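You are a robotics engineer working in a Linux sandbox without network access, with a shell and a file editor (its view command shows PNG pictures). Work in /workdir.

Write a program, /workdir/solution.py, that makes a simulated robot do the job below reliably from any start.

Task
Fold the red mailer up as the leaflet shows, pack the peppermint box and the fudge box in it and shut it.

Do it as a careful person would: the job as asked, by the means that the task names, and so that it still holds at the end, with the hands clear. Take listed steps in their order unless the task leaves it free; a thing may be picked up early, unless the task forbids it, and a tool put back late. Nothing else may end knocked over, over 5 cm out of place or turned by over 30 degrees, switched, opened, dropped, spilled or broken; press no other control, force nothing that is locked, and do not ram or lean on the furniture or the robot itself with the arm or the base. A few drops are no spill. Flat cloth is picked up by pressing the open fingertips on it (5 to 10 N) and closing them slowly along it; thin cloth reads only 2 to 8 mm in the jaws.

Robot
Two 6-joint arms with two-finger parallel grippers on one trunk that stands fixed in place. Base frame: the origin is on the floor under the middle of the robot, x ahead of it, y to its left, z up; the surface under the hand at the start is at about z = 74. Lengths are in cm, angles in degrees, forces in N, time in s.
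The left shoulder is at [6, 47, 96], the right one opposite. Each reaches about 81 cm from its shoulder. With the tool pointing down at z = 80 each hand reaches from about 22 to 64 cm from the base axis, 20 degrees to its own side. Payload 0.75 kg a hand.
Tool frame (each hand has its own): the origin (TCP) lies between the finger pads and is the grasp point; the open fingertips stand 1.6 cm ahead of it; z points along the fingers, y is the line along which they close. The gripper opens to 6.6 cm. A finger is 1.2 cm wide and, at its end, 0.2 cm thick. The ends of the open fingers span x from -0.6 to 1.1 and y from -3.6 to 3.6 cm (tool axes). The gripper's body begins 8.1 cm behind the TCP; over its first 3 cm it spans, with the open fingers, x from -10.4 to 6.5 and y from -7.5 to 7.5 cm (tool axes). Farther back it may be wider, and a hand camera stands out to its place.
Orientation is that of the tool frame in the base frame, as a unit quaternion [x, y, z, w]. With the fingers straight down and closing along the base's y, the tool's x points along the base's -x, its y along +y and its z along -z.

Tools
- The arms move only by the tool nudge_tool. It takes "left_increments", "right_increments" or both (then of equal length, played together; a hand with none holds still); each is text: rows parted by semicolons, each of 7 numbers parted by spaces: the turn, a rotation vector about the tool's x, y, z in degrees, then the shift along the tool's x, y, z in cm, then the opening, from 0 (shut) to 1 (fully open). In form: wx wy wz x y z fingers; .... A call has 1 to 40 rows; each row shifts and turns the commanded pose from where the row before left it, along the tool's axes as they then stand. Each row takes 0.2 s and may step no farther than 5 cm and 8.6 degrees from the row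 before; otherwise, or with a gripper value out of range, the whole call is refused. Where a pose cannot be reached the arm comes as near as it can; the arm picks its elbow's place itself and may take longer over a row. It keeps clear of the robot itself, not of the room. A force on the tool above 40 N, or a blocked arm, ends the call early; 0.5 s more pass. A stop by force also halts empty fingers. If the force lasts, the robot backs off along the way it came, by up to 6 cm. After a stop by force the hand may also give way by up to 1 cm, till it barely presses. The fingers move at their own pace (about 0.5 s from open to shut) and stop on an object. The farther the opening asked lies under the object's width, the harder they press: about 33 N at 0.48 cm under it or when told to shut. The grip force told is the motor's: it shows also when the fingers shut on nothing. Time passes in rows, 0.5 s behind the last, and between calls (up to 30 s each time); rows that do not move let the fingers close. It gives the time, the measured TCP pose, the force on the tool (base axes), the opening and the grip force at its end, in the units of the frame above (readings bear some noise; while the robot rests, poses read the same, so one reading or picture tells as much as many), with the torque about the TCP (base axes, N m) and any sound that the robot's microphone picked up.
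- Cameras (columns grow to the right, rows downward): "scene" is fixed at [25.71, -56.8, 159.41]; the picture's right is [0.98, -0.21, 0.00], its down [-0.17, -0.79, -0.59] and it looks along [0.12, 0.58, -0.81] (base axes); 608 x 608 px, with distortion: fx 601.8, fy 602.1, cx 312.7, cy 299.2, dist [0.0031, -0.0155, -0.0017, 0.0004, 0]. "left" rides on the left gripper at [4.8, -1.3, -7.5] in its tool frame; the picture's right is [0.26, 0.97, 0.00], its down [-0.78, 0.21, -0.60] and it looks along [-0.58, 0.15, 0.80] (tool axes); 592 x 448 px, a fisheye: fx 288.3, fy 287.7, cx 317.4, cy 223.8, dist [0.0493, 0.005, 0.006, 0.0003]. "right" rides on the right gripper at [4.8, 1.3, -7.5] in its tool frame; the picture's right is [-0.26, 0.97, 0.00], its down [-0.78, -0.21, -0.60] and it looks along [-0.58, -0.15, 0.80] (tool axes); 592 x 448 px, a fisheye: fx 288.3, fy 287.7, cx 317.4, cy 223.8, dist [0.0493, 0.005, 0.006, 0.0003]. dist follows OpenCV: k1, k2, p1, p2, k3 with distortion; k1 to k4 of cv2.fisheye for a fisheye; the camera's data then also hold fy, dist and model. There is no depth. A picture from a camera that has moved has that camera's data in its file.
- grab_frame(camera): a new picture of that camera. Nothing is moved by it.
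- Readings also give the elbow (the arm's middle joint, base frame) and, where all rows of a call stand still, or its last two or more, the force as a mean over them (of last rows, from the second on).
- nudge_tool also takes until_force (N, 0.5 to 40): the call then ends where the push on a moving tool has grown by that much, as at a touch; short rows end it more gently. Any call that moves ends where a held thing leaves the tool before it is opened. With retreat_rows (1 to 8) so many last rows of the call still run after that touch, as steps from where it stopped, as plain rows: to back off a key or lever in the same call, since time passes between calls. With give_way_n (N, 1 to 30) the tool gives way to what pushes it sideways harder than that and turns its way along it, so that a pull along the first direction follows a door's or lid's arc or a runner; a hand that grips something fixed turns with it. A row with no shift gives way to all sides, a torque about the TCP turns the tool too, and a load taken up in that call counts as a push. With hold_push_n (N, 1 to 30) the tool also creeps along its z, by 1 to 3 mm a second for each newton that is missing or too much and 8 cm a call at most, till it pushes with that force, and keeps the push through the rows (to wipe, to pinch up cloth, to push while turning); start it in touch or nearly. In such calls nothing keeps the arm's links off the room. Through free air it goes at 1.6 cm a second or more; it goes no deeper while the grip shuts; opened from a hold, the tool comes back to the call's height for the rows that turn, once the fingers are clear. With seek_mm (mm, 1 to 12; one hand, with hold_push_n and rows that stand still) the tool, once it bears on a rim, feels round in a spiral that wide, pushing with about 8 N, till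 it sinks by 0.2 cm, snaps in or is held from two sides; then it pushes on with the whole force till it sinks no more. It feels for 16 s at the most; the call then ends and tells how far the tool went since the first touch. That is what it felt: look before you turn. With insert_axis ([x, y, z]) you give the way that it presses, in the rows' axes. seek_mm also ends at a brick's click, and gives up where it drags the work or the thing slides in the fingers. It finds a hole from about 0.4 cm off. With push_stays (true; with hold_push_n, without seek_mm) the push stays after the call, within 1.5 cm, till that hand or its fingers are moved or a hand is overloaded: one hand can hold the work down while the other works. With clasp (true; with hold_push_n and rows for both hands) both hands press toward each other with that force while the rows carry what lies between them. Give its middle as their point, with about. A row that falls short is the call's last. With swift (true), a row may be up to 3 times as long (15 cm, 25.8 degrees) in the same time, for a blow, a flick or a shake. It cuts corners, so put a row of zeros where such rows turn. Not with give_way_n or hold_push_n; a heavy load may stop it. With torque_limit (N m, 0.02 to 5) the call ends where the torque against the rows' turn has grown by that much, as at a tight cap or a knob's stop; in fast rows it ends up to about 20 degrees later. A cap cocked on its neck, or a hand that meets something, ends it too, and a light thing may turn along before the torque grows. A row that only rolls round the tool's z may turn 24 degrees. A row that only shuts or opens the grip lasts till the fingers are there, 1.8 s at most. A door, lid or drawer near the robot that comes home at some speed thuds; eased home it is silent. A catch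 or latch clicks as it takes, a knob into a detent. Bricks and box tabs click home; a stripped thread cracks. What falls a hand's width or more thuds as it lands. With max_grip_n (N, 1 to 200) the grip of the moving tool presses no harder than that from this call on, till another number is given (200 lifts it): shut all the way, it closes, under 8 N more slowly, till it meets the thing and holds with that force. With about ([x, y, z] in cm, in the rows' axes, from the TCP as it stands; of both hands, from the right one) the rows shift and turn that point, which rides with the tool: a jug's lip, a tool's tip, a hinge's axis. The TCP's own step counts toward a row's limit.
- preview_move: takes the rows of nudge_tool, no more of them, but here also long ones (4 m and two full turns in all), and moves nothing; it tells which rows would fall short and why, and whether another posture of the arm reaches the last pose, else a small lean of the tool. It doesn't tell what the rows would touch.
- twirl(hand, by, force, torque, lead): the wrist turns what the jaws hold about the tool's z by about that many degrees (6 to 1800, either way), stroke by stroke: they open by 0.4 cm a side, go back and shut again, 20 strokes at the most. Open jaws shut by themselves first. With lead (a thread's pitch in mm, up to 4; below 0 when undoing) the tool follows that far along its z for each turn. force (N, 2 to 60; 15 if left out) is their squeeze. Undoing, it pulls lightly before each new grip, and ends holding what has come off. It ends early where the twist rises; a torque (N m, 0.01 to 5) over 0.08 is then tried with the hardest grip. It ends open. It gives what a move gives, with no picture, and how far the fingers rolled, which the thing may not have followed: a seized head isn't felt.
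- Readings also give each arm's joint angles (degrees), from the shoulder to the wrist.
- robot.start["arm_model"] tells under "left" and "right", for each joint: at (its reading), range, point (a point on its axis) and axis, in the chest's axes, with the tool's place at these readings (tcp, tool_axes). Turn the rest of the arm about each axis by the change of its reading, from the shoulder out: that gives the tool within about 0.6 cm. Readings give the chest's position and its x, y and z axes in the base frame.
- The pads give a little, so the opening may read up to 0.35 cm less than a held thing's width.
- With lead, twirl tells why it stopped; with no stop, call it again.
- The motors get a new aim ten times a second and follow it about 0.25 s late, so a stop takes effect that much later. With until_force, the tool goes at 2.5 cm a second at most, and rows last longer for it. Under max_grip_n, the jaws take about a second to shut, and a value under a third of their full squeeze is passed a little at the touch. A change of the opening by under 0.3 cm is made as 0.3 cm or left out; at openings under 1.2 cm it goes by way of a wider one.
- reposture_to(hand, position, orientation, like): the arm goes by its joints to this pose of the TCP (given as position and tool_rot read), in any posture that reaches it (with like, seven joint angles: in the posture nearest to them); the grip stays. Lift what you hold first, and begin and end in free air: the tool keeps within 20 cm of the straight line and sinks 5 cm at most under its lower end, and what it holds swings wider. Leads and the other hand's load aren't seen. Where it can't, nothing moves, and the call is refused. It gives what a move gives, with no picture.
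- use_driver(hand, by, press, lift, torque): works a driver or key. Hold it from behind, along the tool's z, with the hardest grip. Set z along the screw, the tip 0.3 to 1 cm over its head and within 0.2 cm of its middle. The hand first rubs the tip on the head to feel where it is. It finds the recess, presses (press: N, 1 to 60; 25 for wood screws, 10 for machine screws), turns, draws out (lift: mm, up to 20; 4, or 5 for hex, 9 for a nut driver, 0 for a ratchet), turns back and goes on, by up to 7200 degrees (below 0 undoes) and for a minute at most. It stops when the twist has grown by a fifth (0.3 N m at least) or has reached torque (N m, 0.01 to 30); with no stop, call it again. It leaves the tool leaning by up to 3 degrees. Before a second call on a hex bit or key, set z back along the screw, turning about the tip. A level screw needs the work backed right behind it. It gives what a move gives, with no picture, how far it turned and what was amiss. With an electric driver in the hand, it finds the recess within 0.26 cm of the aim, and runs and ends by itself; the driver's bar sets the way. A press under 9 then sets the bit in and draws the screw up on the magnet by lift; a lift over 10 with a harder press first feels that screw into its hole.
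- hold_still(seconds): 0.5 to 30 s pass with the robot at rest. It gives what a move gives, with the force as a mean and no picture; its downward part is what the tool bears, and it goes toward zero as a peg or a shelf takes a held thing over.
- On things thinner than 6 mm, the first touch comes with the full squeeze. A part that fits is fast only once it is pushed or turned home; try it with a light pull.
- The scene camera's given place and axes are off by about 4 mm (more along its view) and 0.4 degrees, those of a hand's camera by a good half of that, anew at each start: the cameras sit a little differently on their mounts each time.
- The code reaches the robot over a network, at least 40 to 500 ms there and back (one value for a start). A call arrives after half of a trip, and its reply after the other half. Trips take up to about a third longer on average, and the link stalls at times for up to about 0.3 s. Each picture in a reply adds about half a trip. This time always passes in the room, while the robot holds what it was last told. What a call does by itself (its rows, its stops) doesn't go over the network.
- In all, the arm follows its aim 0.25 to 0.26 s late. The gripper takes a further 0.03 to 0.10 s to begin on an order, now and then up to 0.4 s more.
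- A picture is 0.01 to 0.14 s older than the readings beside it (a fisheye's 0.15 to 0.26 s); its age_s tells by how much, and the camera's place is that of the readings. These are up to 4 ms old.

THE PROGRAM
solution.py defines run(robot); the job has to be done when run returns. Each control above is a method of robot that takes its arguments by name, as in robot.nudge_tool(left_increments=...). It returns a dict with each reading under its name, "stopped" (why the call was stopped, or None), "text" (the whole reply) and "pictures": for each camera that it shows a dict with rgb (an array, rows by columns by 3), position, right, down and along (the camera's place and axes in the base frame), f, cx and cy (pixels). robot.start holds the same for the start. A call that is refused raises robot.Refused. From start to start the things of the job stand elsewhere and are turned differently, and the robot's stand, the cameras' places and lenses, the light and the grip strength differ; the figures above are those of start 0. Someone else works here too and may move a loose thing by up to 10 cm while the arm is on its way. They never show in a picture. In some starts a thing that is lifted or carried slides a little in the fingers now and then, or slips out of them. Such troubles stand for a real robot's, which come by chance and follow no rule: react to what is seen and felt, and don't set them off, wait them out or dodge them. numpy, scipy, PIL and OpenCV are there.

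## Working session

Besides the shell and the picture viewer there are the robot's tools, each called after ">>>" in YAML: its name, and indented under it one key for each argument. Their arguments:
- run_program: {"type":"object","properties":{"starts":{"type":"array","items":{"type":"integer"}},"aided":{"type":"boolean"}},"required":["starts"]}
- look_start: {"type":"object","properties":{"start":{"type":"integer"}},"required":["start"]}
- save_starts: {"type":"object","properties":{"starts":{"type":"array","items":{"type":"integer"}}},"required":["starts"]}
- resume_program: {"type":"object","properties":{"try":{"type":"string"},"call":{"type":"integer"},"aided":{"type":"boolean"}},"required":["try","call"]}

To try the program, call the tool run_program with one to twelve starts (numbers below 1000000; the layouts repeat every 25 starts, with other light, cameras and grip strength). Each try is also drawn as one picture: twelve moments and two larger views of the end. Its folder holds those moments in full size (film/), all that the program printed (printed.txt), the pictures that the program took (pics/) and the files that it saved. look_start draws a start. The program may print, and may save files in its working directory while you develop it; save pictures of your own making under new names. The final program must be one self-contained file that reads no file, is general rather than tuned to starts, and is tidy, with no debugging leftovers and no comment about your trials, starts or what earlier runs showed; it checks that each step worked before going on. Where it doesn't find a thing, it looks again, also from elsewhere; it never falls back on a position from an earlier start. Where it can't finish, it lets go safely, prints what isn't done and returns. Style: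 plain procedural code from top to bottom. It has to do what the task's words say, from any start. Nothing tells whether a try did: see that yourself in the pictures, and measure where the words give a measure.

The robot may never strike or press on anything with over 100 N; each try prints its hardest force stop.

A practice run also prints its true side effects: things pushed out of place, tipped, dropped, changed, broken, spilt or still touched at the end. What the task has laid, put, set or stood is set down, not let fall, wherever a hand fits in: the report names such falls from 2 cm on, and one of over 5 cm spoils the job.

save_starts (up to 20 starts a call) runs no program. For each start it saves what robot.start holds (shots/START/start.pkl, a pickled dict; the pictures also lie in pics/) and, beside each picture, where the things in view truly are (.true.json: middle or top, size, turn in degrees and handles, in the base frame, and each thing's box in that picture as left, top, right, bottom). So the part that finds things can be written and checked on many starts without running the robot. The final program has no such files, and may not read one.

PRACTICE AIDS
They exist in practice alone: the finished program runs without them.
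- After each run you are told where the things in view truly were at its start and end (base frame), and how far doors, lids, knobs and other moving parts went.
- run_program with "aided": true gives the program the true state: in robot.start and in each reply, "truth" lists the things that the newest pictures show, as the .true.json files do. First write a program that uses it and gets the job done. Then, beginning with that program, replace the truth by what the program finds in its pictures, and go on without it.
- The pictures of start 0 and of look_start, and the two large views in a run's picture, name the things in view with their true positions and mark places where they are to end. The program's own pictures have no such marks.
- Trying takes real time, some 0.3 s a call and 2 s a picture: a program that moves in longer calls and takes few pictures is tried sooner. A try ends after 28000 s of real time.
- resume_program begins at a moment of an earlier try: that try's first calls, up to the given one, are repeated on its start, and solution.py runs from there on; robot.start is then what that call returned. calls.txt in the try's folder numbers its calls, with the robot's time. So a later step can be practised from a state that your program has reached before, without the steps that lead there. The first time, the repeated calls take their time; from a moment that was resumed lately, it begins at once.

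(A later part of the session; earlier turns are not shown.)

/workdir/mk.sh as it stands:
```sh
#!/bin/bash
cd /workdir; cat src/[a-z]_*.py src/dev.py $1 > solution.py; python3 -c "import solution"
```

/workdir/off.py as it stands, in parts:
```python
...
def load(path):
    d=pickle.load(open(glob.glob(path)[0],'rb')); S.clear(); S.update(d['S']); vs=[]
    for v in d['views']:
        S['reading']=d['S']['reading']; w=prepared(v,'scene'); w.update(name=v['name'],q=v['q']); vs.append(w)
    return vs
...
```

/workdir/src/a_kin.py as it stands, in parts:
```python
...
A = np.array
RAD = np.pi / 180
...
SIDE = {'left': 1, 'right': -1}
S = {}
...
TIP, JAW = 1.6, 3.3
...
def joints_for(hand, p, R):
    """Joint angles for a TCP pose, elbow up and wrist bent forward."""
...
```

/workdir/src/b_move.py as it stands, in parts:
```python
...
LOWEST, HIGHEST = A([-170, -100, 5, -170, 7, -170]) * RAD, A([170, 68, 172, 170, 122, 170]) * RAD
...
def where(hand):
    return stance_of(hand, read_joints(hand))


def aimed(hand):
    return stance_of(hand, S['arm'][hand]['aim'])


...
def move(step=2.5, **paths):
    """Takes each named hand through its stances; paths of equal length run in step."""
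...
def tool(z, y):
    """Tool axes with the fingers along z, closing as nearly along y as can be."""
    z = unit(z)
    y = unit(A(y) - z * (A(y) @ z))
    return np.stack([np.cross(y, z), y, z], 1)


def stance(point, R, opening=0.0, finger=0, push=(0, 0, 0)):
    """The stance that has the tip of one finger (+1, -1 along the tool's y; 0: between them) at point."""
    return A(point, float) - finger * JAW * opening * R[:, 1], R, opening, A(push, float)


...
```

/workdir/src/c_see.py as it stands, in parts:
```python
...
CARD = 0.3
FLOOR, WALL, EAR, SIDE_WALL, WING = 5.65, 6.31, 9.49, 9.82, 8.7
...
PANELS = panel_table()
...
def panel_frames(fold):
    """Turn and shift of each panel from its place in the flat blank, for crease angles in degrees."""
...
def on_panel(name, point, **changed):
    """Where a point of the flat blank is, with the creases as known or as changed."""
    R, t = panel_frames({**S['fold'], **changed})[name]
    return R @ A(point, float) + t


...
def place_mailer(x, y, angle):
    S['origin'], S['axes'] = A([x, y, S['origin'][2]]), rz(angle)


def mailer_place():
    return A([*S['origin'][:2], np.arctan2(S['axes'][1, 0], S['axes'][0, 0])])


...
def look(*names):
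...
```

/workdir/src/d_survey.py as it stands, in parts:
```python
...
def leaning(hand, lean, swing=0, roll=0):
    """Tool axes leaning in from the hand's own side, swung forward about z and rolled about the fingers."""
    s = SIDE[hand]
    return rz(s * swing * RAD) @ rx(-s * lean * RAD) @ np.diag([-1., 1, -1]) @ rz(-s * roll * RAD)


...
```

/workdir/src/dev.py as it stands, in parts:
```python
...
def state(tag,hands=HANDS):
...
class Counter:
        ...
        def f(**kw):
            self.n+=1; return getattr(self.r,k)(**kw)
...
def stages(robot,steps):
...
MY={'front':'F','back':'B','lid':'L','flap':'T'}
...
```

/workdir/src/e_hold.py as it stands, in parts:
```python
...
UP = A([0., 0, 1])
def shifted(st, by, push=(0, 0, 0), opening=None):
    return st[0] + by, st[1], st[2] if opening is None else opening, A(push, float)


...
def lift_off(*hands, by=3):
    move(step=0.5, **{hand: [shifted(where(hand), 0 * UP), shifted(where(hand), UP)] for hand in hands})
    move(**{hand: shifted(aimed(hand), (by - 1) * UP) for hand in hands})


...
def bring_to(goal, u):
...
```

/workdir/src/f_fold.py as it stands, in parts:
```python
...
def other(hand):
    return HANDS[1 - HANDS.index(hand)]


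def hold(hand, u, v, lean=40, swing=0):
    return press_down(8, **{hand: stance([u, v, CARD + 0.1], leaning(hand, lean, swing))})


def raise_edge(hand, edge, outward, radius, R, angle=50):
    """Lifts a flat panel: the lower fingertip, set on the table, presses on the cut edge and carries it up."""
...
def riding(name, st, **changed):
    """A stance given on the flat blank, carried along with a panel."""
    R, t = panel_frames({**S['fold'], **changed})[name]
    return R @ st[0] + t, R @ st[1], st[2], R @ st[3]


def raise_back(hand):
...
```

```bash
cd /workdir && cat src/a_kin.py src/b_move.py
```

```text
import cv2
import numpy as np
from scipy.ndimage import map_coordinates
from scipy.spatial.transform import Rotation as Rot

A = np.array
RAD = np.pi / 180
HANDS = ('left', 'right')
SIDE = {'left': 1, 'right': -1}
S = {}


class Trouble(Exception):
    """A step that could not be done."""


# ---------------------------------------------------------------- arm geometry
UPPER, FORE, WRIST, BEND = 30.594, 30.0, 19.95, np.arctan2(6, 30)
TIP, JAW = 1.6, 3.3


def unit(v):
    return A(v, float) / np.linalg.norm(v)


def rx(a):
    return A([[1, 0, 0], [0, np.cos(a), -np.sin(a)], [0, np.sin(a), np.cos(a)]])


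def ry(a):
    return A([[np.cos(a), 0, np.sin(a)], [0, 1, 0], [-np.sin(a), 0, np.cos(a)]])


def rz(a):
    return A([[np.cos(a), -np.sin(a), 0], [np.sin(a), np.cos(a), 0], [0, 0, 1]])


def turn_of(R):
    return Rot.from_matrix(R).as_rotvec()


def turned(w):
    return Rot.from_rotvec(w).as_matrix()


def chain(hand, q):
    """TCP, tool axes, and a point and the axis of each joint."""
    s, shoulder = SIDE[hand], S['shoulder'][hand]
    R1 = rz(-s * q[0])
    elbow = shoulder + UPPER * (R1 @ ry(q[1] + BEND))[:, 2]
    R3 = R1 @ ry(q[1] + q[2])
    wrist = elbow + FORE * R3[:, 2]
    R4 = R3 @ rz(-s * q[3])
    R = R4 @ ry(q[4]) @ rz(-s * q[5])
    points = A([shoulder, shoulder, elbow, wrist, wrist, wrist])
    axes = A([[0, 0, -s], R1[:, 1], R1[:, 1], -s * R3[:, 2], R4[:, 1], -s * R[:, 2]])
    return wrist + WRIST * R[:, 2], R, points, axes


def jacobian(hand, q, point):
    points, axes = chain(hand, q)[2:]
    return np.vstack([np.cross(axes, point - points).T, axes.T])


def joints_for(hand, p, R):
    """Joint angles for a TCP pose, elbow up and wrist bent forward."""
    s = SIDE[hand]
    w = p - WRIST * R[:, 2] - S['shoulder'][hand]
    d = np.linalg.norm(w)
    if d > UPPER + FORE - 0.2:
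        raise Trouble('a place is out of reach of the %s hand' % hand)
    swing, slope = np.arctan2(w[1], w[0]), np.arctan2(np.hypot(w[0], w[1]), w[2])
    upper = slope - np.arccos((UPPER ** 2 + d * d - FORE ** 2) / (2 * UPPER * d))
    fore = slope + np.arccos((FORE ** 2 + d * d - UPPER ** 2) / (2 * FORE * d))
    W = (rz(swing) @ ry(fore)).T @ R
    return A([-s * swing, upper - BEND, fore - upper + BEND, -s * np.arctan2(W[1, 2], W[0, 2]),
              np.arccos(np.clip(W[2, 2], -1, 1)), -s * np.arctan2(W[2, 1], -W[2, 0])])


# ---------------------------------------------------------------- moving
# A stance is (point between the fingertips, tool axes, opening, push) in the mailer's frame:
# origin under the middle of its floor, u toward the lid, v to the left, z up.
STIFFNESS = A([280, 430, 700, 90, 180, 50]) / RAD
LOWEST, HIGHEST = A([-170, -100, 5, -170, 7, -170]) * RAD, A([170, 68, 172, 170, 122, 170]) * RAD
LAG_UP = A([0.2, 0.7, 0.5, 0.2, 0.25, 0.2]) * RAD
LAG_DOWN = A([-0.2, -1.15, -0.55, -0.3, -0.28, -0.15]) * RAD


def read_pose(hand):
    r = S['reading']
    return A(r[hand + '_position'], float), Rot.from_quat(r[hand + '_tool_rot']).as_matrix()


def read_joints(hand):
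    return joints_for(hand, *read_pose(hand))


def set_up(robot):
    start = robot.start
    S.update(robot=robot, reading=dict(start), origin=A([0., 0, 74]), axes=np.eye(3), shoulder={}, arm={},
             scene_shift=np.zeros(6), fold=dict.fromkeys(PANELS, 0))
    for hand in HANDS:
        S['shoulder'][hand] = A(start['arm_model'][hand]['point'][1]) + np.round(start['chest position'], 1)
        S['arm'][hand] = dict(offset=np.zeros(6), mount=np.zeros(6), up=LAG_UP.copy(), down=LAG_DOWN.copy(),
                              opening=1.0)
    take_readings_as_aim()


def take_readings_as_aim():
    for hand in HANDS:
        S['arm'][hand].update(sent=read_pose(hand), aim=read_joints(hand), driven=read_joints(hand), way=np.zeros(6),
                              push=np.zeros(3))


def stance_of(hand, q):
    p, R = chain(hand, q + S['arm'][hand]['offset'])[:2]
    arm = S['arm'][hand]
    return S['axes'].T @ (p + TIP * R[:, 2] - S['origin']), S['axes'].T @ R, arm['opening'], arm['push']


def where(hand):
    return stance_of(hand, read_joints(hand))


def aimed(hand):
    return stance_of(hand, S['arm'][hand]['aim'])


def motor_angles(hand, p, R):
    R = S['axes'] @ R
    q = joints_for(hand, S['origin'] + S['axes'] @ p - TIP * R[:, 2], R) - S['arm'][hand]['offset']
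    if np.any(q < LOWEST) or np.any(q > HIGHEST):
        raise Trouble('the %s arm cannot take a posture: %s' % (hand, np.round(q / RAD)))
    return q


def row_to(hand, q, opening, push):
    """The row that takes the joints to q, led by their friction and by the wanted push."""
    arm = S['arm'][hand]
    p, R = chain(hand, q)[:2]
    bend = jacobian(hand, q, p + TIP * R[:, 2])[:3].T @ (S['axes'] @ push) / STIFFNESS
    arm['way'] = np.clip(arm['way'] + (q + bend - arm['driven']) / (0.06 * RAD), -1, 1)
    lead = arm['down'] + (arm['up'] - arm['down']) * (arm['way'] + 1) / 2
    p, R = chain(hand, q + lead + bend)[:2]
    p0, R0 = arm['sent']
    w, d = turn_of(R0.T @ R), R0.T @ (p - p0)
    w, d = w / max(1, np.linalg.norm(w) / (8.4 * RAD)), d / max(1, np.linalg.norm(d) / 4.9)
    arm.update(sent=(p0 + R0 @ d, R0 @ turned(w)), aim=q, driven=q + bend, opening=opening, push=push)
    return ' '.join('%.4f' % x for x in (*w / RAD, *d, opening))


def send(rows, **options):
    """Plays rows; False if the robot stopped short."""
    count = len(next(iter(rows.values())))
    for first in range(0, count, 40):
        reply = S['robot'].nudge_tool(**{hand + '_increments': ';'.join(rows[hand][first:first + 40])
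                                         for hand in rows}, **options)
        S['reading'].update(reply)
        if reply['stopped'] or 'out of reach' in reply['text']:
            note('stop', reply['stopped'] or [k for k in reply if 'reach' in k])
            take_readings_as_aim()
            return False
    return True


def move(step=2.5, **paths):
    """Takes each named hand through its stances; paths of equal length run in step."""
    paths = {hand: [aimed(hand)] + (path if isinstance(path, list) else [path]) for hand, path in paths.items()}
    legs = max(len(path) for path in paths.values())
    rows = {hand: [] for hand in paths}
    for leg in range(1, legs):
        ends = {hand: (path[min(leg, len(path)) - 1], path[min(leg, len(path) - 1)]) for hand, path in paths.items()}
        n = int(np.ceil(max(max(np.linalg.norm(b[0] - a[0]) / step, np.linalg.norm(turn_of(a[1].T @ b[1])) / (6 * RAD),
                                0.5) for a, b in ends.values()) - 1e-6))
        for hand, (a, b) in ends.items():
            for t in np.arange(1, n + 1) / n:
                q = motor_angles(hand, a[0] + t * (b[0] - a[0]), a[1] @ turned(t * turn_of(a[1].T @ b[1])))
                rows[hand].append(row_to(hand, q, a[2] + t * (b[2] - a[2]), a[3] + t * (b[3] - a[3])))
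    return send(rows)


def settle(*hands, within=0.08, tries=3):
    """In free air: relearns each joint's lag and closes what is left of the way."""
    for attempt in range(tries + 1):
        rows = {}
        for hand in hands:
            arm, q = S['arm'][hand], read_joints(hand)
            miss = arm['aim'] - q
            lag = joints_for(hand, *arm['sent']) - q
            arm['up'] = np.where(arm['way'] > 0.99, arm['up'] + np.clip(lag - arm['up'], -0.01, 0.01) * 0.8, arm['up'])
            arm['down'] = np.where(arm['way'] < -0.99, arm['down'] + np.clip(lag - arm['down'], -0.01, 0.01) * 0.8,
                                   arm['down'])
            if np.linalg.norm(where(hand)[0] - aimed(hand)[0]) > within and attempt < tries:
                arm['way'] = np.where(np.abs(miss) > 0.04 * RAD, np.sign(miss), arm['way'] * 0.9)
                rows[hand] = [row_to(hand, arm['aim'], arm['opening'], arm['push'])]
        if not rows:
            return
        send(rows)


def tool(z, y):
    """Tool axes with the fingers along z, closing as nearly along y as can be."""
    z = unit(z)
    y = unit(A(y) - z * (A(y) @ z))
    return np.stack([np.cross(y, z), y, z], 1)


def stance(point, R, opening=0.0, finger=0, push=(0, 0, 0)):
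    """The stance that has the tip of one finger (+1, -1 along the tool's y; 0: between them) at point."""
    return A(point, float) - finger * JAW * opening * R[:, 1], R, opening, A(push, float)


def pressing(hand, push):
    """The stance that stays where the hand is and pushes."""
    return (*where(hand)[:3], A(push, float))


def wait(seconds):
    S['reading'].update(S['robot'].hold_still(seconds=seconds))
```

```bash
cd /workdir && cat src/c_see.py
```

```text
# ---------------------------------------------------------------- the mailer's shape
CARD = 0.3
FLOOR, WALL, EAR, SIDE_WALL, WING = 5.65, 6.31, 9.49, 9.82, 8.7


def both_halves(points):
    return points + [(u, -v) for u, v in points[::-1]]


def panel_table():
    """For each panel of the flat blank: its parent, a point of its crease, its outward direction, its outline."""
    table = {'floor': (None, (0, 0), (1, 0), both_halves([(-FLOOR, SIDE_WALL), (FLOOR, SIDE_WALL)])),
             'front': ('floor', (-FLOOR, 0), (-1, 0), both_halves([(-11.97, 9.7), (-FLOOR, 9.7)])),
             'back': ('floor', (FLOOR, 0), (1, 0), both_halves([(FLOOR, 9.7), (11.96, 9.7)])),
             'lid': ('back', (11.96, 0), (1, 0), both_halves([(11.96, 8.9), (23, 8.9)])),
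             'flap': ('lid', (23, 0), (1, 0),
                      both_halves([(23, 8.36), (26.75, 8.35), (27.56, 7.99), (28.48, 7.18), (28.8, 6.37)]))}
    ear = [(5.95, EAR), (5.95, 14.4), (6.3, 14.87), (10.17, 14.87), (11.57, 12.45), (11.76, 9.81), (11.76, EAR)]
    wing = [(12.1, WING), (12.34, 9.82), (12.95, 11), (13.94, 12.2), (16.82, 14.25), (20.44, 14.23), (22.41, WING)]
    for hand, s in SIDE.items():
        for name, parent, crease, outline in (
                ('front ear', 'front', EAR, [(-u, v) for u, v in ear]), ('back ear', 'back', EAR, ear),
                ('wing', 'lid', WING, wing),
                ('outer', 'floor', SIDE_WALL, [(-5.84, SIDE_WALL), (-5.81, 16.13), (5.81, 16.13), (5.84, SIDE_WALL)]),
                ('top', hand + ' outer', 16.13, [(-5.42, 16.13), (-5.4, 16.8), (5.4, 16.8), (5.42, 16.13)]),
                ('inner', hand + ' top', 16.8, [(-5.38, 16.8), (-5.12, 23.07), (5.12, 23.07), (5.38, 16.8)])):
            table[hand + ' ' + name] = parent, (0, s * crease), (0, s), [(u, s * v) for u, v in outline]
    return table


def rim_of(outline):
    """Points round a panel's two faces, and the rim's direction at each."""
    points, ways = [], []
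    for a, b in zip(A(outline), np.roll(outline, -1, 0)):
        n = int(np.linalg.norm(b - a) / 0.5) + 1
        points += [a + (b - a) * i / n for i in range(n)]
        ways += [unit(b - a) * (0 < i < n and n > 2) for i in range(n)]
    return (A([[*p, z] for z in (0, CARD) for p in points]), A([[*w, 0] for z in (0, CARD) for w in ways]))


PANELS = panel_table()
RIMS = {name: rim_of(PANELS[name][3]) for name in PANELS}


def panel_frames(fold):
    """Turn and shift of each panel from its place in the flat blank, for crease angles in degrees."""
    frames = {None: (np.eye(3), np.zeros(3))}
    for name, (parent, crease, outward, _) in PANELS.items():
        R0, t0 = frames[parent]
        R, pivot = turned(A([outward[1], -outward[0], 0]) * fold.get(name, 0) * RAD), A([*crease, CARD / 2])
        frames[name] = R0 @ R, t0 + R0 @ (pivot - R @ pivot)
    return frames


def on_panel(name, point, **changed):
    """Where a point of the flat blank is, with the creases as known or as changed."""
    R, t = panel_frames({**S['fold'], **changed})[name]
    return R @ A(point, float) + t


def rim_points(fold):
    frames = panel_frames(fold)
    return (np.vstack([points @ frames[name][0].T + frames[name][1] for name, (points, _) in RIMS.items()]),
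            np.vstack([ways @ frames[name][0].T for name, (_, ways) in RIMS.items()]))


def place_mailer(x, y, angle):
    S['origin'], S['axes'] = A([x, y, S['origin'][2]]), rz(angle)


def mailer_place():
    return A([*S['origin'][:2], np.arctan2(S['axes'][1, 0], S['axes'][0, 0])])


# ---------------------------------------------------------------- seeing
def pixels(cam, q):
    """Picture places of points given in the camera's axes."""
    d = cam['dist']
    if cam['model'] == 'fisheye':
        r = np.hypot(q[..., 0], q[..., 1]) + 1e-9
        a = np.arctan2(r, q[..., 2])
        b = np.minimum(a, 1.5) ** 2
        k = a * (1 + b * (d[0] + b * (d[1] + b * (d[2] + b * d[3])))) / r
        x, y = q[..., 0] * k, q[..., 1] * k
    else:
        x, y = q[..., 0] / q[..., 2], q[..., 1] / q[..., 2]
        r2 = np.minimum(x * x + y * y, 2)
        k = 1 + d[0] * r2 + d[1] * r2 ** 2 + d[4] * r2 ** 3
        x, y = x * k + 2 * d[2] * x * y + d[3] * (r2 + 2 * x * x), y * k + d[2] * (r2 + 2 * y * y) + 2 * d[3] * x * y
    return np.stack([cam['f'] * x + cam['cx'], cam['fy'] * y + cam['cy']], -1)


def camera_pose(view):
    """Where the camera truly was, in the base frame, by the calibration so far."""
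    p = A(view['position'], float)
    R = Rot.from_matrix(np.stack([view['right'], view['down'], view['along']], 1)).as_matrix()
    if view['name'] == 'scene':
        shift = S['scene_shift']
        return p + shift[:3], turned(shift[3:]) @ R
    arm = S['arm'][view['name']]
    p0, R0 = chain(view['name'], view['q'])[:2]
    p1, R1 = chain(view['name'], view['q'] + arm['offset'])[:2]
    p, R = p1 + R1 @ R0.T @ (p - p0), R1 @ R0.T @ R
    return p + R @ arm['mount'][:3], R @ turned(arm['mount'][3:])


def camera_at_mailer(view):
    p, R = camera_pose(view)
    return S['axes'].T @ (p - S['origin']), S['axes'].T @ R


def prepared(picture, name):
    """The picture with maps of what is red and of what is too light to be the robot."""
    view = dict(picture, name=name, q=None if name == 'scene' else read_joints(name))
    rgb = view['rgb'].astype(np.float32)
    view['red'] = cv2.GaussianBlur((rgb[..., 0] - np.maximum(rgb[..., 1], 0.9 * rgb[..., 2])) / (rgb[..., 0] + 25),
                                   (0, 0), 0.7)
    grey, card = rgb.mean(2), view['red'] > 0.35
    view['light'] = (grey > 0.75 * (np.median(grey[card]) if card.any() else 70)).astype(np.float32)
    view['votes'] = np.where(view['red'] > 0.33, 1, -view['light'] * (view['red'] < 0.25))
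    return view


def look(*names):
    wait(0.5)
    views = []
    for name in names:
        reply = S['robot'].grab_frame(camera=name)
        note_picture(reply)
        views.append(prepared(reply['pictures'][name], name))
    return views


def sample(image, uv):
    return map_coordinates(image, [uv[..., 1], uv[..., 0]], order=1, mode='constant', cval=np.nan)


def find_blank(views):
    """Slides the flat blank's shape over a plan of what is red; returns how well it fits."""
    cell = 0.5
    X, Y = np.meshgrid(np.arange(-10, 90, cell), np.arange(-60, 60, cell), indexing='ij')
    table = np.stack([X, Y, np.full(X.shape, S['origin'][2] + CARD)], -1)
    votes = np.zeros(X.shape, np.float32)
    for view in views:
        p, R = camera_pose(view)
        q = (table - p) @ R
        votes += (q[..., 2] > 1) * np.nan_to_num(sample(view['votes'], pixels(view, q)))
    votes = np.clip(votes, -1, 1)
    best = (-np.inf,)
    for angle in np.arange(-180, 180, 3) * RAD:
        shape = np.zeros((133, 133), np.float32)
        for panel in PANELS.values():
            cv2.fillPoly(shape, [np.round((panel[3] @ rz(angle)[:2, :2].T)[:, ::-1] / cell + 66).astype(np.int32)], 1)
        shape = 2 * shape - cv2.dilate(shape, np.ones((9, 9)))
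        score = cv2.matchTemplate(votes, shape, cv2.TM_CCORR) / np.abs(shape).sum()
        i, j = np.unravel_index(score.argmax(), score.shape)
        best = max(best, (score[i, j], X[i + 66, 0], Y[0, j + 66], angle))
    place_mailer(*best[1:])
    return best[0]


def drawn(view, uv):
    """The mailer's shape in the picture, from the picture places of its rim points."""
    mask, first = np.zeros(view['red'].shape, np.uint8), 0
    for points, _ in RIMS.values():
        under, over = np.round(uv[first:first + len(points)] * 16).astype(np.int32).reshape(2, -1, 2)
        first += len(points)
        for shape in ([under], [over], [under, over]):
            cv2.fillPoly(mask, shape, 1, shift=4)
    return mask.astype(np.float32)


def red_edges(view, p, R, reach):
    """Rim points that stand against the background, where red ends near each, and the edge's normal."""
    points, ways = rim_points(S['fold'])
    uv = pixels(view, (points - p) @ R)
    mask = drawn(view, uv)
    along = pixels(view, (points + 0.05 * ways - p) @ R) - uv
    n = along[:, ::-1] * [1, -1] / (np.linalg.norm(along, axis=1)[:, None] + 1e-9)
    n *= np.sign(sample(mask, uv - 2 * n) - sample(mask, uv + 2 * n))[:, None]
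    n = np.nan_to_num(n)
    chosen = np.flatnonzero((sample(mask, uv + 1.5 * n) < 0.3) & (sample(mask, uv + 5 * n) < 0.1)
                            & (sample(mask, uv - 4 * n) > 0.9))
    uv, n = uv[chosen], n[chosen]
    s = np.arange(-reach - 3, reach + 3.01, 0.5)
    lines = uv[:, None] + s[None, :, None] * n[:, None]
    red, light = sample(view['red'], lines), np.nan_to_num(sample(view['light'], lines))
    drop = np.nan_to_num(red[:, :-8] - red[:, 8:]) * (light[:, 8:] > 0.5) * (np.nan_to_num(red[:, :-8]) > 0.3)
    i, j = np.arange(len(uv)), np.argmax(drop * (1 - 0.3 * np.abs(s[4:-4]) / (reach + 3)), 1)
    near = red[i[:, None], np.clip(j[:, None] + np.arange(-1, 10), 0, len(s) - 1)]
    share = np.clip((near - near[:, -1:]) / (near[:, :1] - near[:, -1:] + 1e-9), 0, 1)
    offset = s[j + 4] - 2.75 + 0.5 * share.sum(1)
    found = (drop[i, j] > 0.2) & np.isfinite(offset)
    return chosen[found], (uv + np.nan_to_num(offset)[:, None] * n)[found], n[found]


def edge_misses(view, p, R, points):
    chosen, uv, n = view['edges']
    return ((pixels(view, (points[chosen] - p) @ R) - uv) * n).sum(1)


def robust_fit(misses, x, spread, scale, rounds=4):
    """Gauss-Newton on misses(x), blind to misses far over scale, with x held near 0 by its spread."""
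    prior = np.diag(1 / A(spread) ** 2)
    for _ in range(rounds):
        r = misses(x)
        J = np.stack([(misses(x + 1e-5 * e) - r) / 1e-5 for e in np.eye(len(x))], 1)
        w = 1 / (1 + (r / scale) ** 2) / scale ** 2
        x = x - np.linalg.solve(J.T @ (J * w[:, None]) + prior, J.T @ (w * r) + prior @ x)
    return x


def match_blank(view):
    """Fits the camera's pose to the flat blank and keeps the edges that agree; False if too few do."""
    p, R = camera_at_mailer(view)
    points, x = rim_points(S['fold'])[0], np.zeros(6)

    def misses(x):
        return edge_misses(view, p + x[:3], turned(x[3:]) @ R, points)
    for reach in (36, 30, 20, 12, 8, 5, 3, 3):
        view['edges'] = red_edges(view, p + x[:3], turned(x[3:]) @ R, reach)
        if len(view['edges'][0]) < 30:
            return False
        x = robust_fit(misses, x, [1.5, 1.5, 1, 0.06, 0.06, 0.06], reach / 4)
    close = np.abs(misses(x)) < 0.8
    view['edges'] = [column[close] for column in view['edges']]
    return close.sum() >= 70 and close.mean() > 0.7


def calibrate(groups):
    """Fits joint offsets, camera mounts and the blank's place in each group of views."""
    places, points = A([place for place, views in groups]), rim_points(S['fold'])[0]

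    def misses(x):
        for i, hand in enumerate(HANDS):
            S['arm'][hand].update(offset=x[12 * i:12 * i + 6], mount=x[12 * i + 6:12 * i + 12])
        S['scene_shift'] = x[24:30]
        result = []
        for place, (_, views) in zip(places + x[30:].reshape(-1, 3), groups):
            place_mailer(*place)
            result += [edge_misses(view, *camera_at_mailer(view), points) for view in views]
        return np.concatenate(result)
    arm = [0.7 * RAD] * 3 + [2 * RAD] * 3 + [0.2] * 3 + [0.2 * RAD] * 3
    spread = arm + arm + [0.6] * 3 + [0.4 * RAD] * 3 + [5, 5, 0.2] * len(groups)
    x = np.zeros(len(spread))
    for scale in (20, 5, 1.5):
        x = robust_fit(misses, x, A(spread) / 4, scale, rounds=2)
    return np.median(np.abs(misses(x)))


def overlap(views, fold):
    """How much red, less background, the mailer's shape covers with these crease angles."""
    points, score = rim_points(fold)[0], 0
    for view in views:
        p, R = camera_at_mailer(view)
        score += (drawn(view, pixels(view, (points - p) @ R)) * view['votes']).sum()
    return score


def scan(views, name, angles):
    """Sets a crease to the angle that suits the pictures best."""
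    S['fold'][name] = max(angles, key=lambda angle: overlap(views, {**S['fold'], name: angle}))


def fit_mailer(views, creases=(), reaches=(24, 16, 10, 6, 4, 3)):
    """Fits the mailer's place and the named creases to the pictures; returns the share of edges that agree."""
    place, fold = mailer_place(), dict(S['fold'])
    cameras = [camera_pose(view) for view in views]

    def misses(x):
        place_mailer(*(place + x[:3]))
        S['fold'].update({name: fold[name] + change / RAD for name, change in zip(creases, x[3:])})
        points = rim_points(S['fold'])[0] @ S['axes'].T + S['origin']
        return np.concatenate([edge_misses(view, *camera, points) for view, camera in zip(views, cameras)])
    x = np.zeros(3 + len(creases))
    for reach in reaches:
        for view in views:
            view['edges'] = red_edges(view, *camera_at_mailer(view), reach)
        x = robust_fit(misses, x, [0.4, 0.4, 0.03] + [0.06] * len(creases), max(reach / 4, 1.2), rounds=3)
        close = np.abs(misses(x)) < 2
    return close.sum() / (len(close) + 10)
```

```bash
cd /workdir && cat src/d_survey.py src/e_hold.py src/f_fold.py src/dev.py off.py
```

```text
# ---------------------------------------------------------------- finding the mailer
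def leaning(hand, lean, swing=0, roll=0):
    """Tool axes leaning in from the hand's own side, swung forward about z and rolled about the fingers."""
    s = SIDE[hand]
    return rz(s * swing * RAD) @ rx(-s * lean * RAD) @ np.diag([-1., 1, -1]) @ rz(-s * roll * RAD)


def survey():
    views = [prepared(picture, name) for name, picture in S['robot'].start['pictures'].items()]
    note('find', find_blank(views), mailer_place())
    views = []
    for u, v, z, lean, swing, roll in ((0, 13, 22, 15, 0, 0), (6, 12, 12, 25, 25, 40), (-2, 14, 9, 20, -10, 90),
                                       (2, 18, 8, 45, -25, 30), (9, 16, 10, 20, 0, -25), (0, 10, 11, 15, 60, 0),
                                       (1, 14, 14, 40, -30, 80)):
        centre = S['axes'] @ [u, 0, 0]
        move(**{hand: stance(S['axes'].T @ (centre + [0, SIDE[hand] * v, z]), S['axes'].T @ leaning(hand, lean, swing, roll), 1)
                for hand in HANDS}, step=3.5)
        settle(*HANDS, tries=0)
        views += [view for view in look(*HANDS) if match_blank(view)]
    views += [view for view in look('scene') if match_blank(view)]
    keep('survey', views)
    note('calibrated', [len(v['edges'][0]) for v in views], calibrate([(mailer_place(), views)]), mailer_place() / [1, 1, RAD], [S['arm'][h]['offset'] / RAD for h in HANDS])


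# ---------------------------------------------------------------- holding and dragging the mailer
UP = A([0., 0, 1])


def shifted(st, by, push=(0, 0, 0), opening=None):
    return st[0] + by, st[1], st[2] if opening is None else opening, A(push, float)


def press_down(force, **stances):
    """Sets shut fingertips down on their points from above and keeps them pressed there."""
    move(**{hand: shifted(st, 1.2 * UP) for hand, st in stances.items()})
    move(step=0.3, **{hand: shifted(st, 0.45 * UP) for hand, st in stances.items()})
    move(step=0.1, **{hand: shifted(st, -0.1 * UP) for hand, st in stances.items()})
    return move(step=0.05, **{hand: pressing(hand, -force * UP) for hand in stances})


def lift_off(*hands, by=3):
    move(step=0.5, **{hand: [shifted(where(hand), 0 * UP), shifted(where(hand), UP)] for hand in hands})
    move(**{hand: shifted(aimed(hand), (by - 1) * UP) for hand in hands})


def drag(goal, u):
    """Slides the mailer to a place (x, y, angle) under two fingertips that start at u on its middle line."""
    place = mailer_place()
    press_down(7, **{hand: stance([u, SIDE[hand] * 12.3, CARD + 0.05], S['axes'].T @ leaning(hand, 25))
                     for hand in HANDS})
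    paths = {}
    for hand in HANDS:
        p, R, opening, push = aimed(hand)
        paths[hand] = []
        for x, y, angle in np.linspace(place, goal, 6)[1:]:
            there = A([x, y, S['origin'][2]]) + rz(angle) @ p
            paths[hand].append((S['axes'].T @ (there - S['origin']), R, opening, push))
    move(step=0.8, **paths)
    lift_off(*HANDS)
    place_mailer(*goal)


def locate(u=0, creases=()):
    """Looks at the mailer from both sides and fits its place."""
    move(**{hand: stance([u, SIDE[hand] * 13, 14], S['axes'].T @ leaning(hand, 20), 1) for hand in HANDS})
    views = look(*HANDS)
    agree = fit_mailer(views, creases)
    belief('located %.2f' % agree); state('   ', [])
    keep('locate', views)
    return agree


def bring_to(goal, u):
    for attempt in range(3):
        miss = np.abs(mailer_place() - goal)
        if np.all(miss < [1.2, 1.5, 4 * RAD]):
            return
        drag(goal, u)
        locate(u)


# ---------------------------------------------------------------- folding
def other(hand):
    return HANDS[1 - HANDS.index(hand)]


def hold(hand, u, v, lean=40, swing=0):
    return press_down(8, **{hand: stance([u, v, CARD + 0.1], leaning(hand, lean, swing))})


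def raise_edge(hand, edge, outward, radius, R, angle=50):
    """Lifts a flat panel: the lower fingertip, set on the table, presses on the cut edge and carries it up."""
    edge, outward = A([*edge, 0.]), A([*outward, 0.])
    finger = np.sign(R[:, 1] @ outward)

    def tip(point, push=(0, 0, 0)):
        return stance(point, R, 0.6, finger, push)

    def felt():
        return where(hand)[0] + finger * JAW * 0.6 * where(hand)[1][:, 1]
    outside = edge + 0.7 * outward
    move(**{hand: tip(outside + 1.5 * UP)})
    move(step=0.3, **{hand: tip(outside + 0.6 * UP)})
    move(step=0.1, **{hand: tip(outside - 0.25 * UP)})
    table = felt()[2] * UP
    move(step=0.15, **{hand: tip(edge + table, -3 * outward - UP)})
    move(step=0.03, **{hand: tip(edge + table - 0.05 * outward, -7 * outward - UP)})
    beyond = (felt() - edge) @ outward
    note('table %.2f beyond %.2f z %.2f' % (table[2], beyond, felt()[2])); state('press', [hand])
    arc = []
    for a in np.arange(5, angle + 1, 5) * RAD:
        ray = np.cos(a) * outward + np.sin(a) * UP
        arc.append(tip(edge + table + (beyond - 0.05 - radius) * outward + radius * ray, -7 * ray))
    move(step=0.7, **{hand: arc})
    state('arc', [hand])
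    move(step=0.7, **{hand: shifted(aimed(hand), 3 * outward)})
    state('released', [])


def riding(name, st, **changed):
    """A stance given on the flat blank, carried along with a panel."""
    R, t = panel_frames({**S['fold'], **changed})[name]
    return R @ st[0] + t, R @ st[1], st[2], R @ st[3]


def raise_back(hand):
    s, wing = SIDE[hand], hand + ' wing'
    hold(other(hand), 18.6, -s * 3)
    raise_edge(hand, (18.6, s * 14.25), (0, s), 5.5, leaning(hand, 15))
    R = leaning(hand, 47)
    under = lambda angle, r: stance(on_panel(wing, (18.6, s * (WING + r), 0), **{wing: angle}), R, 0.6, s)
    move(**{hand: [under(20, 8), under(7, 7)]})
    move(step=0.8, **{hand: [under(8, 5), under(20, 4.4), under(33, 3.9), under(43, 3.5)]})
    state('under')
    grip = stance(on_panel(wing, (18.6, s * (WING + 3.5), CARD / 2), **{wing: 43}), R, 0)
    move(step=0.4, **{hand: grip})
    state('pinched')
    lift_off(other(hand))
    hold(other(hand), 2, 0)
    for b in (20, 40, 60, 75):
        move(step=1, **{hand: [riding('lid', grip, back=a, lid=-0.5 * a) for a in range(b - 15, b + 1, 5)]})
        state('raised %d' % b)
    move(**{hand: shifted(aimed(hand), 0 * UP, opening=0.6)})
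    move(step=1, **{hand: shifted(aimed(hand), -4 * aimed(hand)[1][:, 2])})
    look('scene'); state('let go')


import os, pickle, glob, time
SH={'red mailer front wall':'F','red mailer back wall':'B','red mailer lid':'L','red mailer tuck flap':'T'}
for s_,a_ in(('left','l'),('right','r')):
    for n_,b_ in (('front ear','fe'),('back ear','be'),('outer wall','o'),('wall top','t'),('inner wall','i'),('lid wing','w')): SH[f'red mailer {s_} {n_}']=a_+b_
np.set_printoptions(precision=2,suppress=True,linewidth=200)
def note(*a):
    with open('log.txt','a') as f: print(*a,file=f)
def note_picture(reply):
    if 'truth' in reply: S['reading']['truth']=reply['truth']
def state(tag,hands=HANDS):
    s=''
    for t in sorted(S['reading'].get('truth',[]),key=lambda t:SH.get(t['name'],'')):
        if t['name']=='red mailer':
            p=S['axes'].T@(A(t['centre'])-S['origin']); s=f"M({p[0]:.1f},{p[1]:.1f},{p[2]:.1f},y{t['yaw']+90-mailer_place()[2]/RAD:.0f},t{t['tilt']:.0f}) "+s
        elif t['name'] in SH and abs(t['now'])>0.9: s+=f"{SH[t['name']]}={t['now']:.0f} "
    for h in hands:
        p=where(h)[0]; e=p-aimed(h)[0]; f=S['axes'].T@A(S['reading'][h+'_wrist_force'])
        s+=f"|{h[0]} {p[0]:.1f},{p[1]:.1f},{p[2]:.1f} e{e[0]:.1f},{e[1]:.1f},{e[2]:.1f} f{np.linalg.norm(f):.0f} "
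        if S['arm'][h]['opening']<0.05 and S['reading'][h+'_width']>0.05: s+=f"w{S['reading'][h+'_width']:.2f} "
    note(tag,s)
class Counter:
    def __init__(self,robot,n): self.r=robot; self.n=n; self.start=robot.start; self.Refused=robot.Refused
    def __getattr__(self,k):
        def f(**kw):
            self.n+=1; return getattr(self.r,k)(**kw)
        return f
def stages(robot,steps):
    first=0
    if robot.start['clock']>0:
        for f in sorted(glob.glob('/workdir/runs/*/ck_%.1f.pkl'%robot.start['clock']))[::-1]:
            d=pickle.load(open(f,'rb'))
            if np.allclose(d['S']['reading']['left_position'],robot.start['left_position'],atol=0.06): break
        else: raise SystemExit('no checkpoint')
        S.update(d['S']); S['robot']=Counter(robot,d['n']); first=[s.__name__ for s in steps].index(d['name'])+1
    else: set_up(Counter(robot,0))
    for s in steps[first:]:
        s()
        S['reading'].update(S['robot'].hold_still(seconds=0.5)); S['reading'].pop('pictures',None)
        pickle.dump(dict(S={k:v for k,v in S.items() if k!='robot'},n=S['robot'].n,name=s.__name__),open('ck_%.1f.pkl'%S['reading']['clock'],'wb'))
        state('== %s done, call %d, t=%.0f'%(s.__name__,S['robot'].n,S['reading']['clock']))

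MY={'front':'F','back':'B','lid':'L','flap':'T'}
for s_,a_ in(('left','l'),('right','r')):
    for n_,b_ in (('front ear','fe'),('back ear','be'),('outer','o'),('top','t'),('inner','i'),('wing','w')): MY[f'{s_} {n_}']=a_+b_
def belief(tag):
    note(tag,'place',mailer_place()/[1,1,RAD],' '.join(f'{MY[k]}={v:.0f}' for k,v in S['fold'].items() if abs(v)>0.9))
def true_fold():
    inv={v:k for k,v in MY.items()}
    return {inv[SH[t['name']]]:t['now'] for t in S['reading'].get('truth',[]) if t['name'] in SH}
def overlay(view,name=None):
    im=np.ascontiguousarray(view['rgb'][...,::-1]); p,R=camera_at_mailer(view)
    for q in pixels(view,(rim_points(S['fold'])[0]-p)@R):
        if np.all(np.abs(q)<2000): cv2.circle(im,(int(round(q[0])),int(round(q[1]))),0,(0,255,255),-1)
    for q in (view['edges'][1] if 'edges' in view else []): cv2.circle(im,(int(round(q[0])),int(round(q[1]))),1,(255,80,0),-1)
    if name: cv2.imwrite(name,im)
    return im
def keep(tag,views):
    pickle.dump(dict(S={k:v for k,v in S.items() if k!='robot'},views=[{k:v for k,v in w.items() if k not in('red','light','votes')} for w in views]),open('v_%s_%.0f.pkl'%(tag.replace(' ','_'),S['reading']['clock']),'wb'))
import pickle,glob,json
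from solution import *
import solution
def load(path):
    d=pickle.load(open(glob.glob(path)[0],'rb')); S.clear(); S.update(d['S']); vs=[]
    for v in d['views']:
        S['reading']=d['S']['reading']; w=prepared(v,'scene'); w.update(name=v['name'],q=v['q']); vs.append(w)
    return vs
def true_place(n):
    T={t['name']:t for t in json.load(open(f'/workdir/shots/{n}/pics/000_scene.true.json'))['things']}
    c=A(T['red mailer']['centre'][:2]); P=[];Q=[]
    inv={v:k for k,v in MY.items()}
    for k,t in T.items():
        if 'handles' in t and 'flap' not in k:
            nm=inv[SH[k]]; s=SIDE[nm.split()[0]]
            Q.append((0,s*22.23) if 'inner' in nm else (18.63,s*13.3) if 'wing' in nm else (8.28 if 'back' in nm else -8.28,s*13.94)); P.append(t['handles'][0][:2])
    P=A(P)-c;Q=A(Q); a=np.arctan2((Q[:,0]*P[:,1]-Q[:,1]*P[:,0]).sum(),(P*Q).sum())
    return A([*c,a])
```

```bash
cd /workdir && ls pics start0/pics && cat t.py && python3 -c "
import json
d=json.load(open('shots/0/pics/000_scene.true.json'))
for t in d['things']: print(t)
"
```

```text
pics:
all_scene.png
leaf.png
rect.png
t.png

start0/pics:
000_left.json
000_left.png
000_right.json
000_right.png
000_scene.json
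000_scene.png
from off import *
load('runs/019_start7/v_locate*')
def grip(hand,b,e,psi):
    s=SIDE[hand]; w=hand+' wing'
    return riding(w,stance((18.6,s*12.2,.15),tool([-np.sin(psi*RAD),-s*np.cos(psi*RAD),0],[0,0,-s])),back=b,**{w:e})
for x,y in ((25.5,3),(30,-3)):
  place_mailer(x,y,0)
  for b,e,psi in ((0,43,0),(20,43,10),(40,40,25),(60,35,40),(80,30,55),(100,20,65),(120,15,70),(135,10,70),(145,10,70)):
    g=grip('left',b,e,psi)
    R=S['axes']@g[1];p=S['origin']+S['axes']@g[0]
    q=joints_for('left',p-TIP*R[:,2],R)
    low=min((p+R@[a,c,-d] for a,c,d in ((3,7.5,9.7),(3,-7.5,9.7),(-3,7.5,9.7),(-3,-7.5,9.7),(6.5,0,9),(6.5,0,12),(-10.4,0,10),(-10.4,0,15))),key=lambda v:v[2])
    print(b,np.round(q/RAD),'wrist',np.round(p-21.5*R[:,2]),'low',np.round(low))
{'name': 'red mailer', 'centre': [31.7, -3.4, 74.1], 'size': [19.6, 11.3, 0.3], 'yaw': -98.0, 'tilt': 0, 'foot_top_z': [74.0, 74.3], 'box': [251, 293, 324, 397]}
{'name': 'peppermint box', 'centre': [57.1, 24.1, 74.8], 'size': [13.5, 4.8, 1.7], 'yaw': 10.0, 'tilt': 0, 'foot_top_z': [74.0, 75.7], 'box': [354, 181, 424, 222]}
{'name': 'red mailer inside', 'top': [32.1, -3.4, 74.3], 'size': [15.2, 8.6], 'yaw': -98.0}
{'name': 'fudge box', 'centre': [39.4, -33.9, 74.9], 'size': [10.5, 5.2, 1.8], 'yaw': 30.0, 'tilt': 0, 'foot_top_z': [74.0, 75.8], 'box': [339, 472, 420, 554]}
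{'name': 'red mailer right outer wall', 'centre': [29.8, -16.2, 74.1], 'moves': 'turns', 'axis': [-0.99, 0.14, 0.0], 'pivot': [30.3, -13.1, 74.1], 'now': -0.0, 'shut_open': [90.0, 0.0], 'box': [251, 392, 328, 435]}
{'name': 'red mailer right wall top', 'centre': [29.3, -19.7, 74.1], 'moves': 'turns', 'axis': [-0.99, 0.14, 0.0], 'pivot': [29.4, -19.3, 74.1], 'now': 0.0, 'shut_open': [90.0, 0.0], 'box': [254, 430, 325, 438]}
{'name': 'red mailer right back ear', 'centre': [38.5, -16.5, 74.1], 'handles': [[37.9, -18.4, 74.1]], 'moves': 'turns', 'axis': [-0.99, 0.14, 0.0], 'pivot': [39.1, -14.0, 74.1], 'now': 0.0, 'shut_open': [90.0, 0.0], 'box': [325, 388, 363, 421]}
{'name': 'red mailer right inner wall', 'centre': [28.8, -23.1, 74.1], 'handles': [[28.5, -25.4, 74.1]], 'moves': 'turns', 'axis': [-0.99, 0.14, 0.0], 'pivot': [29.3, -20.0, 74.1], 'now': 0.0, 'shut_open': [90.0, 0.0], 'box': [254, 433, 326, 480]}
{'name': 'red mailer right front ear', 'centre': [21.4, -14.0, 74.1], 'handles': [[21.5, -16.0, 74.1]], 'moves': 'turns', 'axis': [-0.99, 0.14, 0.0], 'pivot': [21.5, -11.5, 74.1], 'now': -0.0, 'shut_open': [90.0, 0.0], 'box': [213, 394, 249, 428]}
{'name': 'red mailer back wall', 'centre': [40.4, -4.6, 74.1], 'moves': 'turns', 'axis': [-0.14, -0.99, 0.0], 'pivot': [37.3, -4.2, 74.1], 'now': -0.0, 'shut_open': [90.0, 0.0], 'box': [316, 292, 364, 391]}
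{'name': 'red mailer left front ear', 'centre': [24.8, 9.7, 74.1], 'handles': [[25.5, 11.6, 74.1]], 'moves': 'turns', 'axis': [0.99, -0.14, 0.0], 'pivot': [24.2, 7.3, 74.1], 'now': -0.0, 'shut_open': [90.0, 0.0], 'box': [216, 274, 249, 299]}
{'name': 'red mailer left outer wall', 'centre': [33.5, 9.5, 74.1], 'moves': 'turns', 'axis': [0.99, -0.14, 0.0], 'pivot': [33.1, 6.4, 74.1], 'now': -0.0, 'shut_open': [90.0, 0.0], 'box': [250, 265, 310, 296]}
{'name': 'red mailer front wall', 'centre': [23.0, -2.1, 74.1], 'moves': 'turns', 'axis': [0.14, 0.99, 0.0], 'pivot': [26.1, -2.6, 74.1], 'now': 0.0, 'shut_open': [90.0, 0.0], 'box': [211, 297, 252, 398]}
{'name': 'red mailer right lid wing', 'centre': [47.4, -16.8, 74.1], 'handles': [[48.2, -19.2, 74.1]], 'moves': 'turns', 'axis': [-0.99, 0.14, 0.0], 'pivot': [47.5, -14.5, 74.1], 'now': 0.0, 'shut_open': [90.0, 0.0], 'box': [364, 380, 427, 413]}
{'name': 'red mailer left wall top', 'centre': [34.0, 12.9, 74.1], 'moves': 'turns', 'axis': [0.99, -0.14, 0.0], 'pivot': [34.0, 12.6, 74.1], 'now': 0.0, 'shut_open': [90.0, 0.0], 'box': [253, 262, 310, 267]}
{'name': 'red mailer left inner wall', 'centre': [34.5, 16.3, 74.1], 'handles': [[34.8, 18.6, 74.1]], 'moves': 'turns', 'axis': [0.99, -0.14, 0.0], 'pivot': [34.1, 13.3, 74.1], 'now': 0.0, 'shut_open': [90.0, 0.0], 'box': [253, 237, 309, 265]}
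```

View /workdir/start0/pics/000_scene.png

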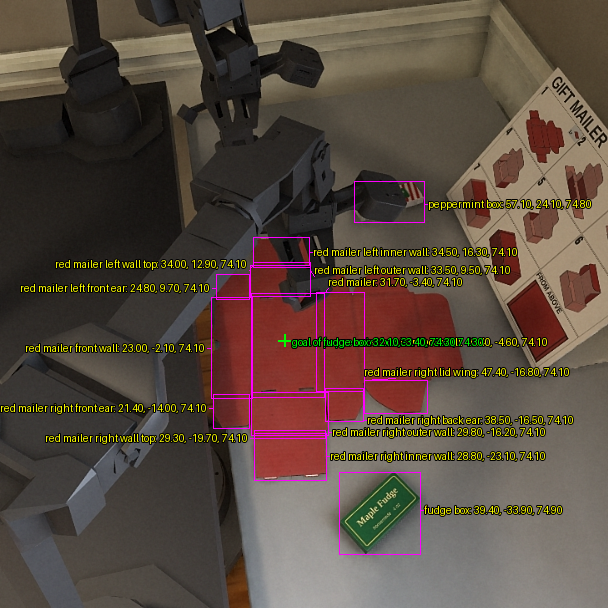

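```bash
cd /workdir && cat >> off.py <<'EOF'

# ---- gripper clearance checker (tool axes, origin at the mid tip)
def _box(x0,x1,y0,y1,d0,d1,h=0.7):
    g=np.stack(np.meshgrid(*[np.linspace(a,b,int(abs(b-a)/h)+2) for a,b in((x0,x1),(y0,y1),(-d0,-d1))]),-1).reshape(-1,3)
    return g
def grip_points(o):
    P=[];N=[]
    for f in(1,-1):
        for d in np.arange(0,9.7,0.25):
            w=min(0.5+0.315*d,2.85);t=min(0.2+0.4*d,2.4)
            for x in np.linspace(-w,w,int(2*w/0.3)+2):
                for y in np.linspace(0,t,int(t/0.3)+2): P.append((x,f*(JAW*o+y),-d));N.append('f%+d'%f)
    for n,b in(('rail',(-3,3,-7.5,7.5,9.7,12.7)),('body',(-3,3,-4,4,12.7,22)),('cam',(3,6.5,-3,3,9,12.5)),('big',(-10.4,-3,-2.5,2.5,10,15))):
        g=_box(*b);P+=list(g);N+=[n]*len(g)
    return A(P),A(N)
_GP={}
def clear(hand,st,lim=0.8,**changed):
    o=round(st[2],2)
    if o not in _GP:_GP[o]=grip_points(o)
    L,N=_GP[o];P=L@st[1].T+st[0];out=[]
    fr=panel_frames({**S['fold'],**changed})
    for name in PANELS:
        R,t=fr[name];Q=(P-t)@R;dz=np.abs(Q[:,2]-.15)-.15;i=np.flatnonzero(dz<lim)
        if not len(i):continue
        poly=A(PANELS[name][3]);a=poly;b=np.roll(poly,-1,0);e=b-a;q=Q[i,:2][:,None]-a
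        tt=np.clip((q*e).sum(-1)/(e*e).sum(-1),0,1);de=np.linalg.norm(q-tt[...,None]*e,axis=-1).min(1)
        cr=e[:,0]*q[...,1]-e[:,1]*q[...,0];ins=(cr>=0).all(1)|(cr<=0).all(1)
        d=np.where(ins,dz[i],np.hypot(de,np.maximum(dz[i],0)))
        if d.min()<lim:
            j=i[d<max(d.min(),0)+0.03];k=j[np.argmin(L[j,2])]
            out.append('%s %.1f(%s d%.1f)'%(MY.get(name,name),d.min(),N[k],-L[k,2]))
    k=P[:,2].argmin()
    if P[k,2]<lim:out.append('table %.1f(%s d%.1f)'%(P[k,2],N[k],-L[k,2]))
    B=P@S['axes'].T+S['origin'];m=np.maximum(B[:,0]-17,B[:,2]-83)
    if m.min()<2:out.append('platform %.1f(%s)'%(m.min(),N[m.argmin()]))
    try:
        R=S['axes']@st[1];q=np.round(joints_for(hand,S['origin']+S['axes']@st[0]-TIP*R[:,2],R)/RAD).astype(int)
        bad=np.any(q*RAD<LOWEST)or np.any(q*RAD>HIGHEST)
        out.append('q'+str(q.tolist())+(' BAD' if bad else ''))
    except Trouble: out.append('UNREACHABLE')
    return '; '.join(out)
def pts(st):
    o=round(st[2],2)
    if o not in _GP:_GP[o]=grip_points(o)
    return _GP[o][0][::5]@st[1].T+st[0]
def apart(a,b):
    from scipy.spatial import cKDTree
    return cKDTree(pts(a)).query(pts(b))[0].min()
EOF
python3 - <<'EOF'
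import re
s=open('/workdir/src/f_fold.py').read()
i=s.index("def raise_back")
s=s[:i]+'''def raise_back(hand):
    s, wing = SIDE[hand], hand + ' wing'
    hold(other(hand), 18.6, -s * 3)
    raise_edge(hand, (18.6, s * 14.25), (0, s), 5.5, leaning(hand, 15))
    R = leaning(hand, 47)
    under = lambda angle, r: stance(on_panel(wing, (18.6, s * (WING + r), 0), **{wing: angle}), R, 0.6, s)
    move(**{hand: [under(20, 8), under(7, 7)]})
    move(step=0.8, **{hand: [under(8, 5), under(20, 4.4), under(33, 3.9), under(43, 3.5)]})

    def grip(back, tilt, pivot):
        R = tool([-np.sin(pivot * RAD), -s * np.cos(pivot * RAD), 0], [0, 0, -s])
        return riding(wing, stance((18.6, s * 12.2, CARD / 2), R), back=back, **{wing: tilt})
    move(step=0.4, **{hand: grip(0, 43, 0)})
    state('pinched')
    lift_off(other(hand))
    hold(other(hand), 1, -s * 13)


def raise_back2(hand):
    s, wing = SIDE[hand], hand + ' wing'

    def grip(back, tilt, pivot):
        R = tool([-np.sin(pivot * RAD), -s * np.cos(pivot * RAD), 0], [0, 0, -s])
        return riding(wing, stance((18.6, s * 12.2, CARD / 2), R), back=back, **{wing: tilt})
    keys = A([(0, 43, 0), (20, 43, 10), (40, 40, 25), (60, 35, 40), (80, 30, 55), (100, 20, 65), (120, 15, 70)])
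    for a, b in zip(keys, keys[1:]):
        move(step=1, **{hand: [grip(*k) for k in np.linspace(a, b, 5)[1:]]})
        look('scene'); state('raised %d' % b[0])
    move(**{hand: shifted(aimed(hand), 0 * UP, opening=0.6)})
    move(step=1, **{hand: shifted(aimed(hand), A([0, s * 4, 0]))})
    look('scene'); state('let go')


'''
open('/workdir/src/f_fold.py','w').write(s)
EOF
cat > exp.py <<'EOF'
def first_drag():
    x,y,a=mailer_place()
    bring_to(A([min(x-1.5,30),np.clip(y,-3,3),0]),8.5)
def back1(): raise_back('left')
def back2(): raise_back2('left')
def run(robot): stages(robot,[survey,first_drag,back1,back2])
EOF
./mk.sh exp.py; cat > t.py <<'EOF'
from off import *
load('runs/019_start7/v_locate*')
def grip(hand,b,e,psi):
    s=SIDE[hand]; w=hand+' wing'
    return riding(w,stance((18.6,s*12.2,.15),tool([-np.sin(psi*RAD),-s*np.cos(psi*RAD),0],[0,0,-s])),back=b,**{w:e})
place_mailer(30,-3,0)
h=stance([1,-13,.4],leaning('right',40))
for b,e,psi in ((0,43,0),(20,43,10),(40,40,25),(60,35,40),(80,30,55),(100,20,65),(120,15,70)):
    g=grip('left',b,e,psi)
    print(b,clear('left',g,back=b,**{'left wing':e}),'|',clear('right',h,back=b),apart(g,h))
EOF
python3 t.py
```

```text
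0 lw -0.1(f+1 d2.0); q[28, 48, 85, 68, 44, -22] | ro -0.0(f-1 d0.0); table 0.3(f-1 d0.0); q[34, 30, 130, 99, 32, -58] 29.371142519735802
20 lw -0.1(f+1 d2.2); q[30, 39, 93, 68, 39, -35] | ro -0.0(f-1 d0.0); table 0.3(f-1 d0.0); q[34, 30, 130, 99, 32, -58] 28.596340342029062
40 lw -0.1(f+1 d2.5); q[33, 31, 98, 62, 39, -42] | ro -0.0(f-1 d0.0); table 0.3(f-1 d0.0); q[34, 30, 130, 99, 32, -58] 27.059804255482316
60 lw -0.1(f+1 d2.5); q[37, 23, 103, 52, 36, -46] | ro -0.0(f-1 d0.0); table 0.3(f-1 d0.0); q[34, 30, 130, 99, 32, -58] 25.80280429648534
80 lw -0.1(f+1 d2.5); q[45, 16, 109, 30, 30, -35] | ro -0.0(f-1 d0.0); table 0.3(f-1 d0.0); q[34, 30, 130, 99, 32, -58] 25.0706220555146
100 lw -0.1(f+1 d2.5); q[56, 12, 117, -4, 22, -12] | rw -0.1(rail d10.9); ro -0.0(f-1 d0.0); table 0.3(f-1 d0.0); q[34, 30, 130, 99, 32, -58] 24.21766675436293
120 lw -0.1(f+1 d2.2); q[71, 13, 125, -70, 26, 52] | rbe 0.3(f+1 d4.0); rw -0.1(rail d9.7); ro -0.0(f-1 d0.0); table 0.3(f-1 d0.0); q[34, 30, 130, 99, 32, -58] 22.470829791808438
```

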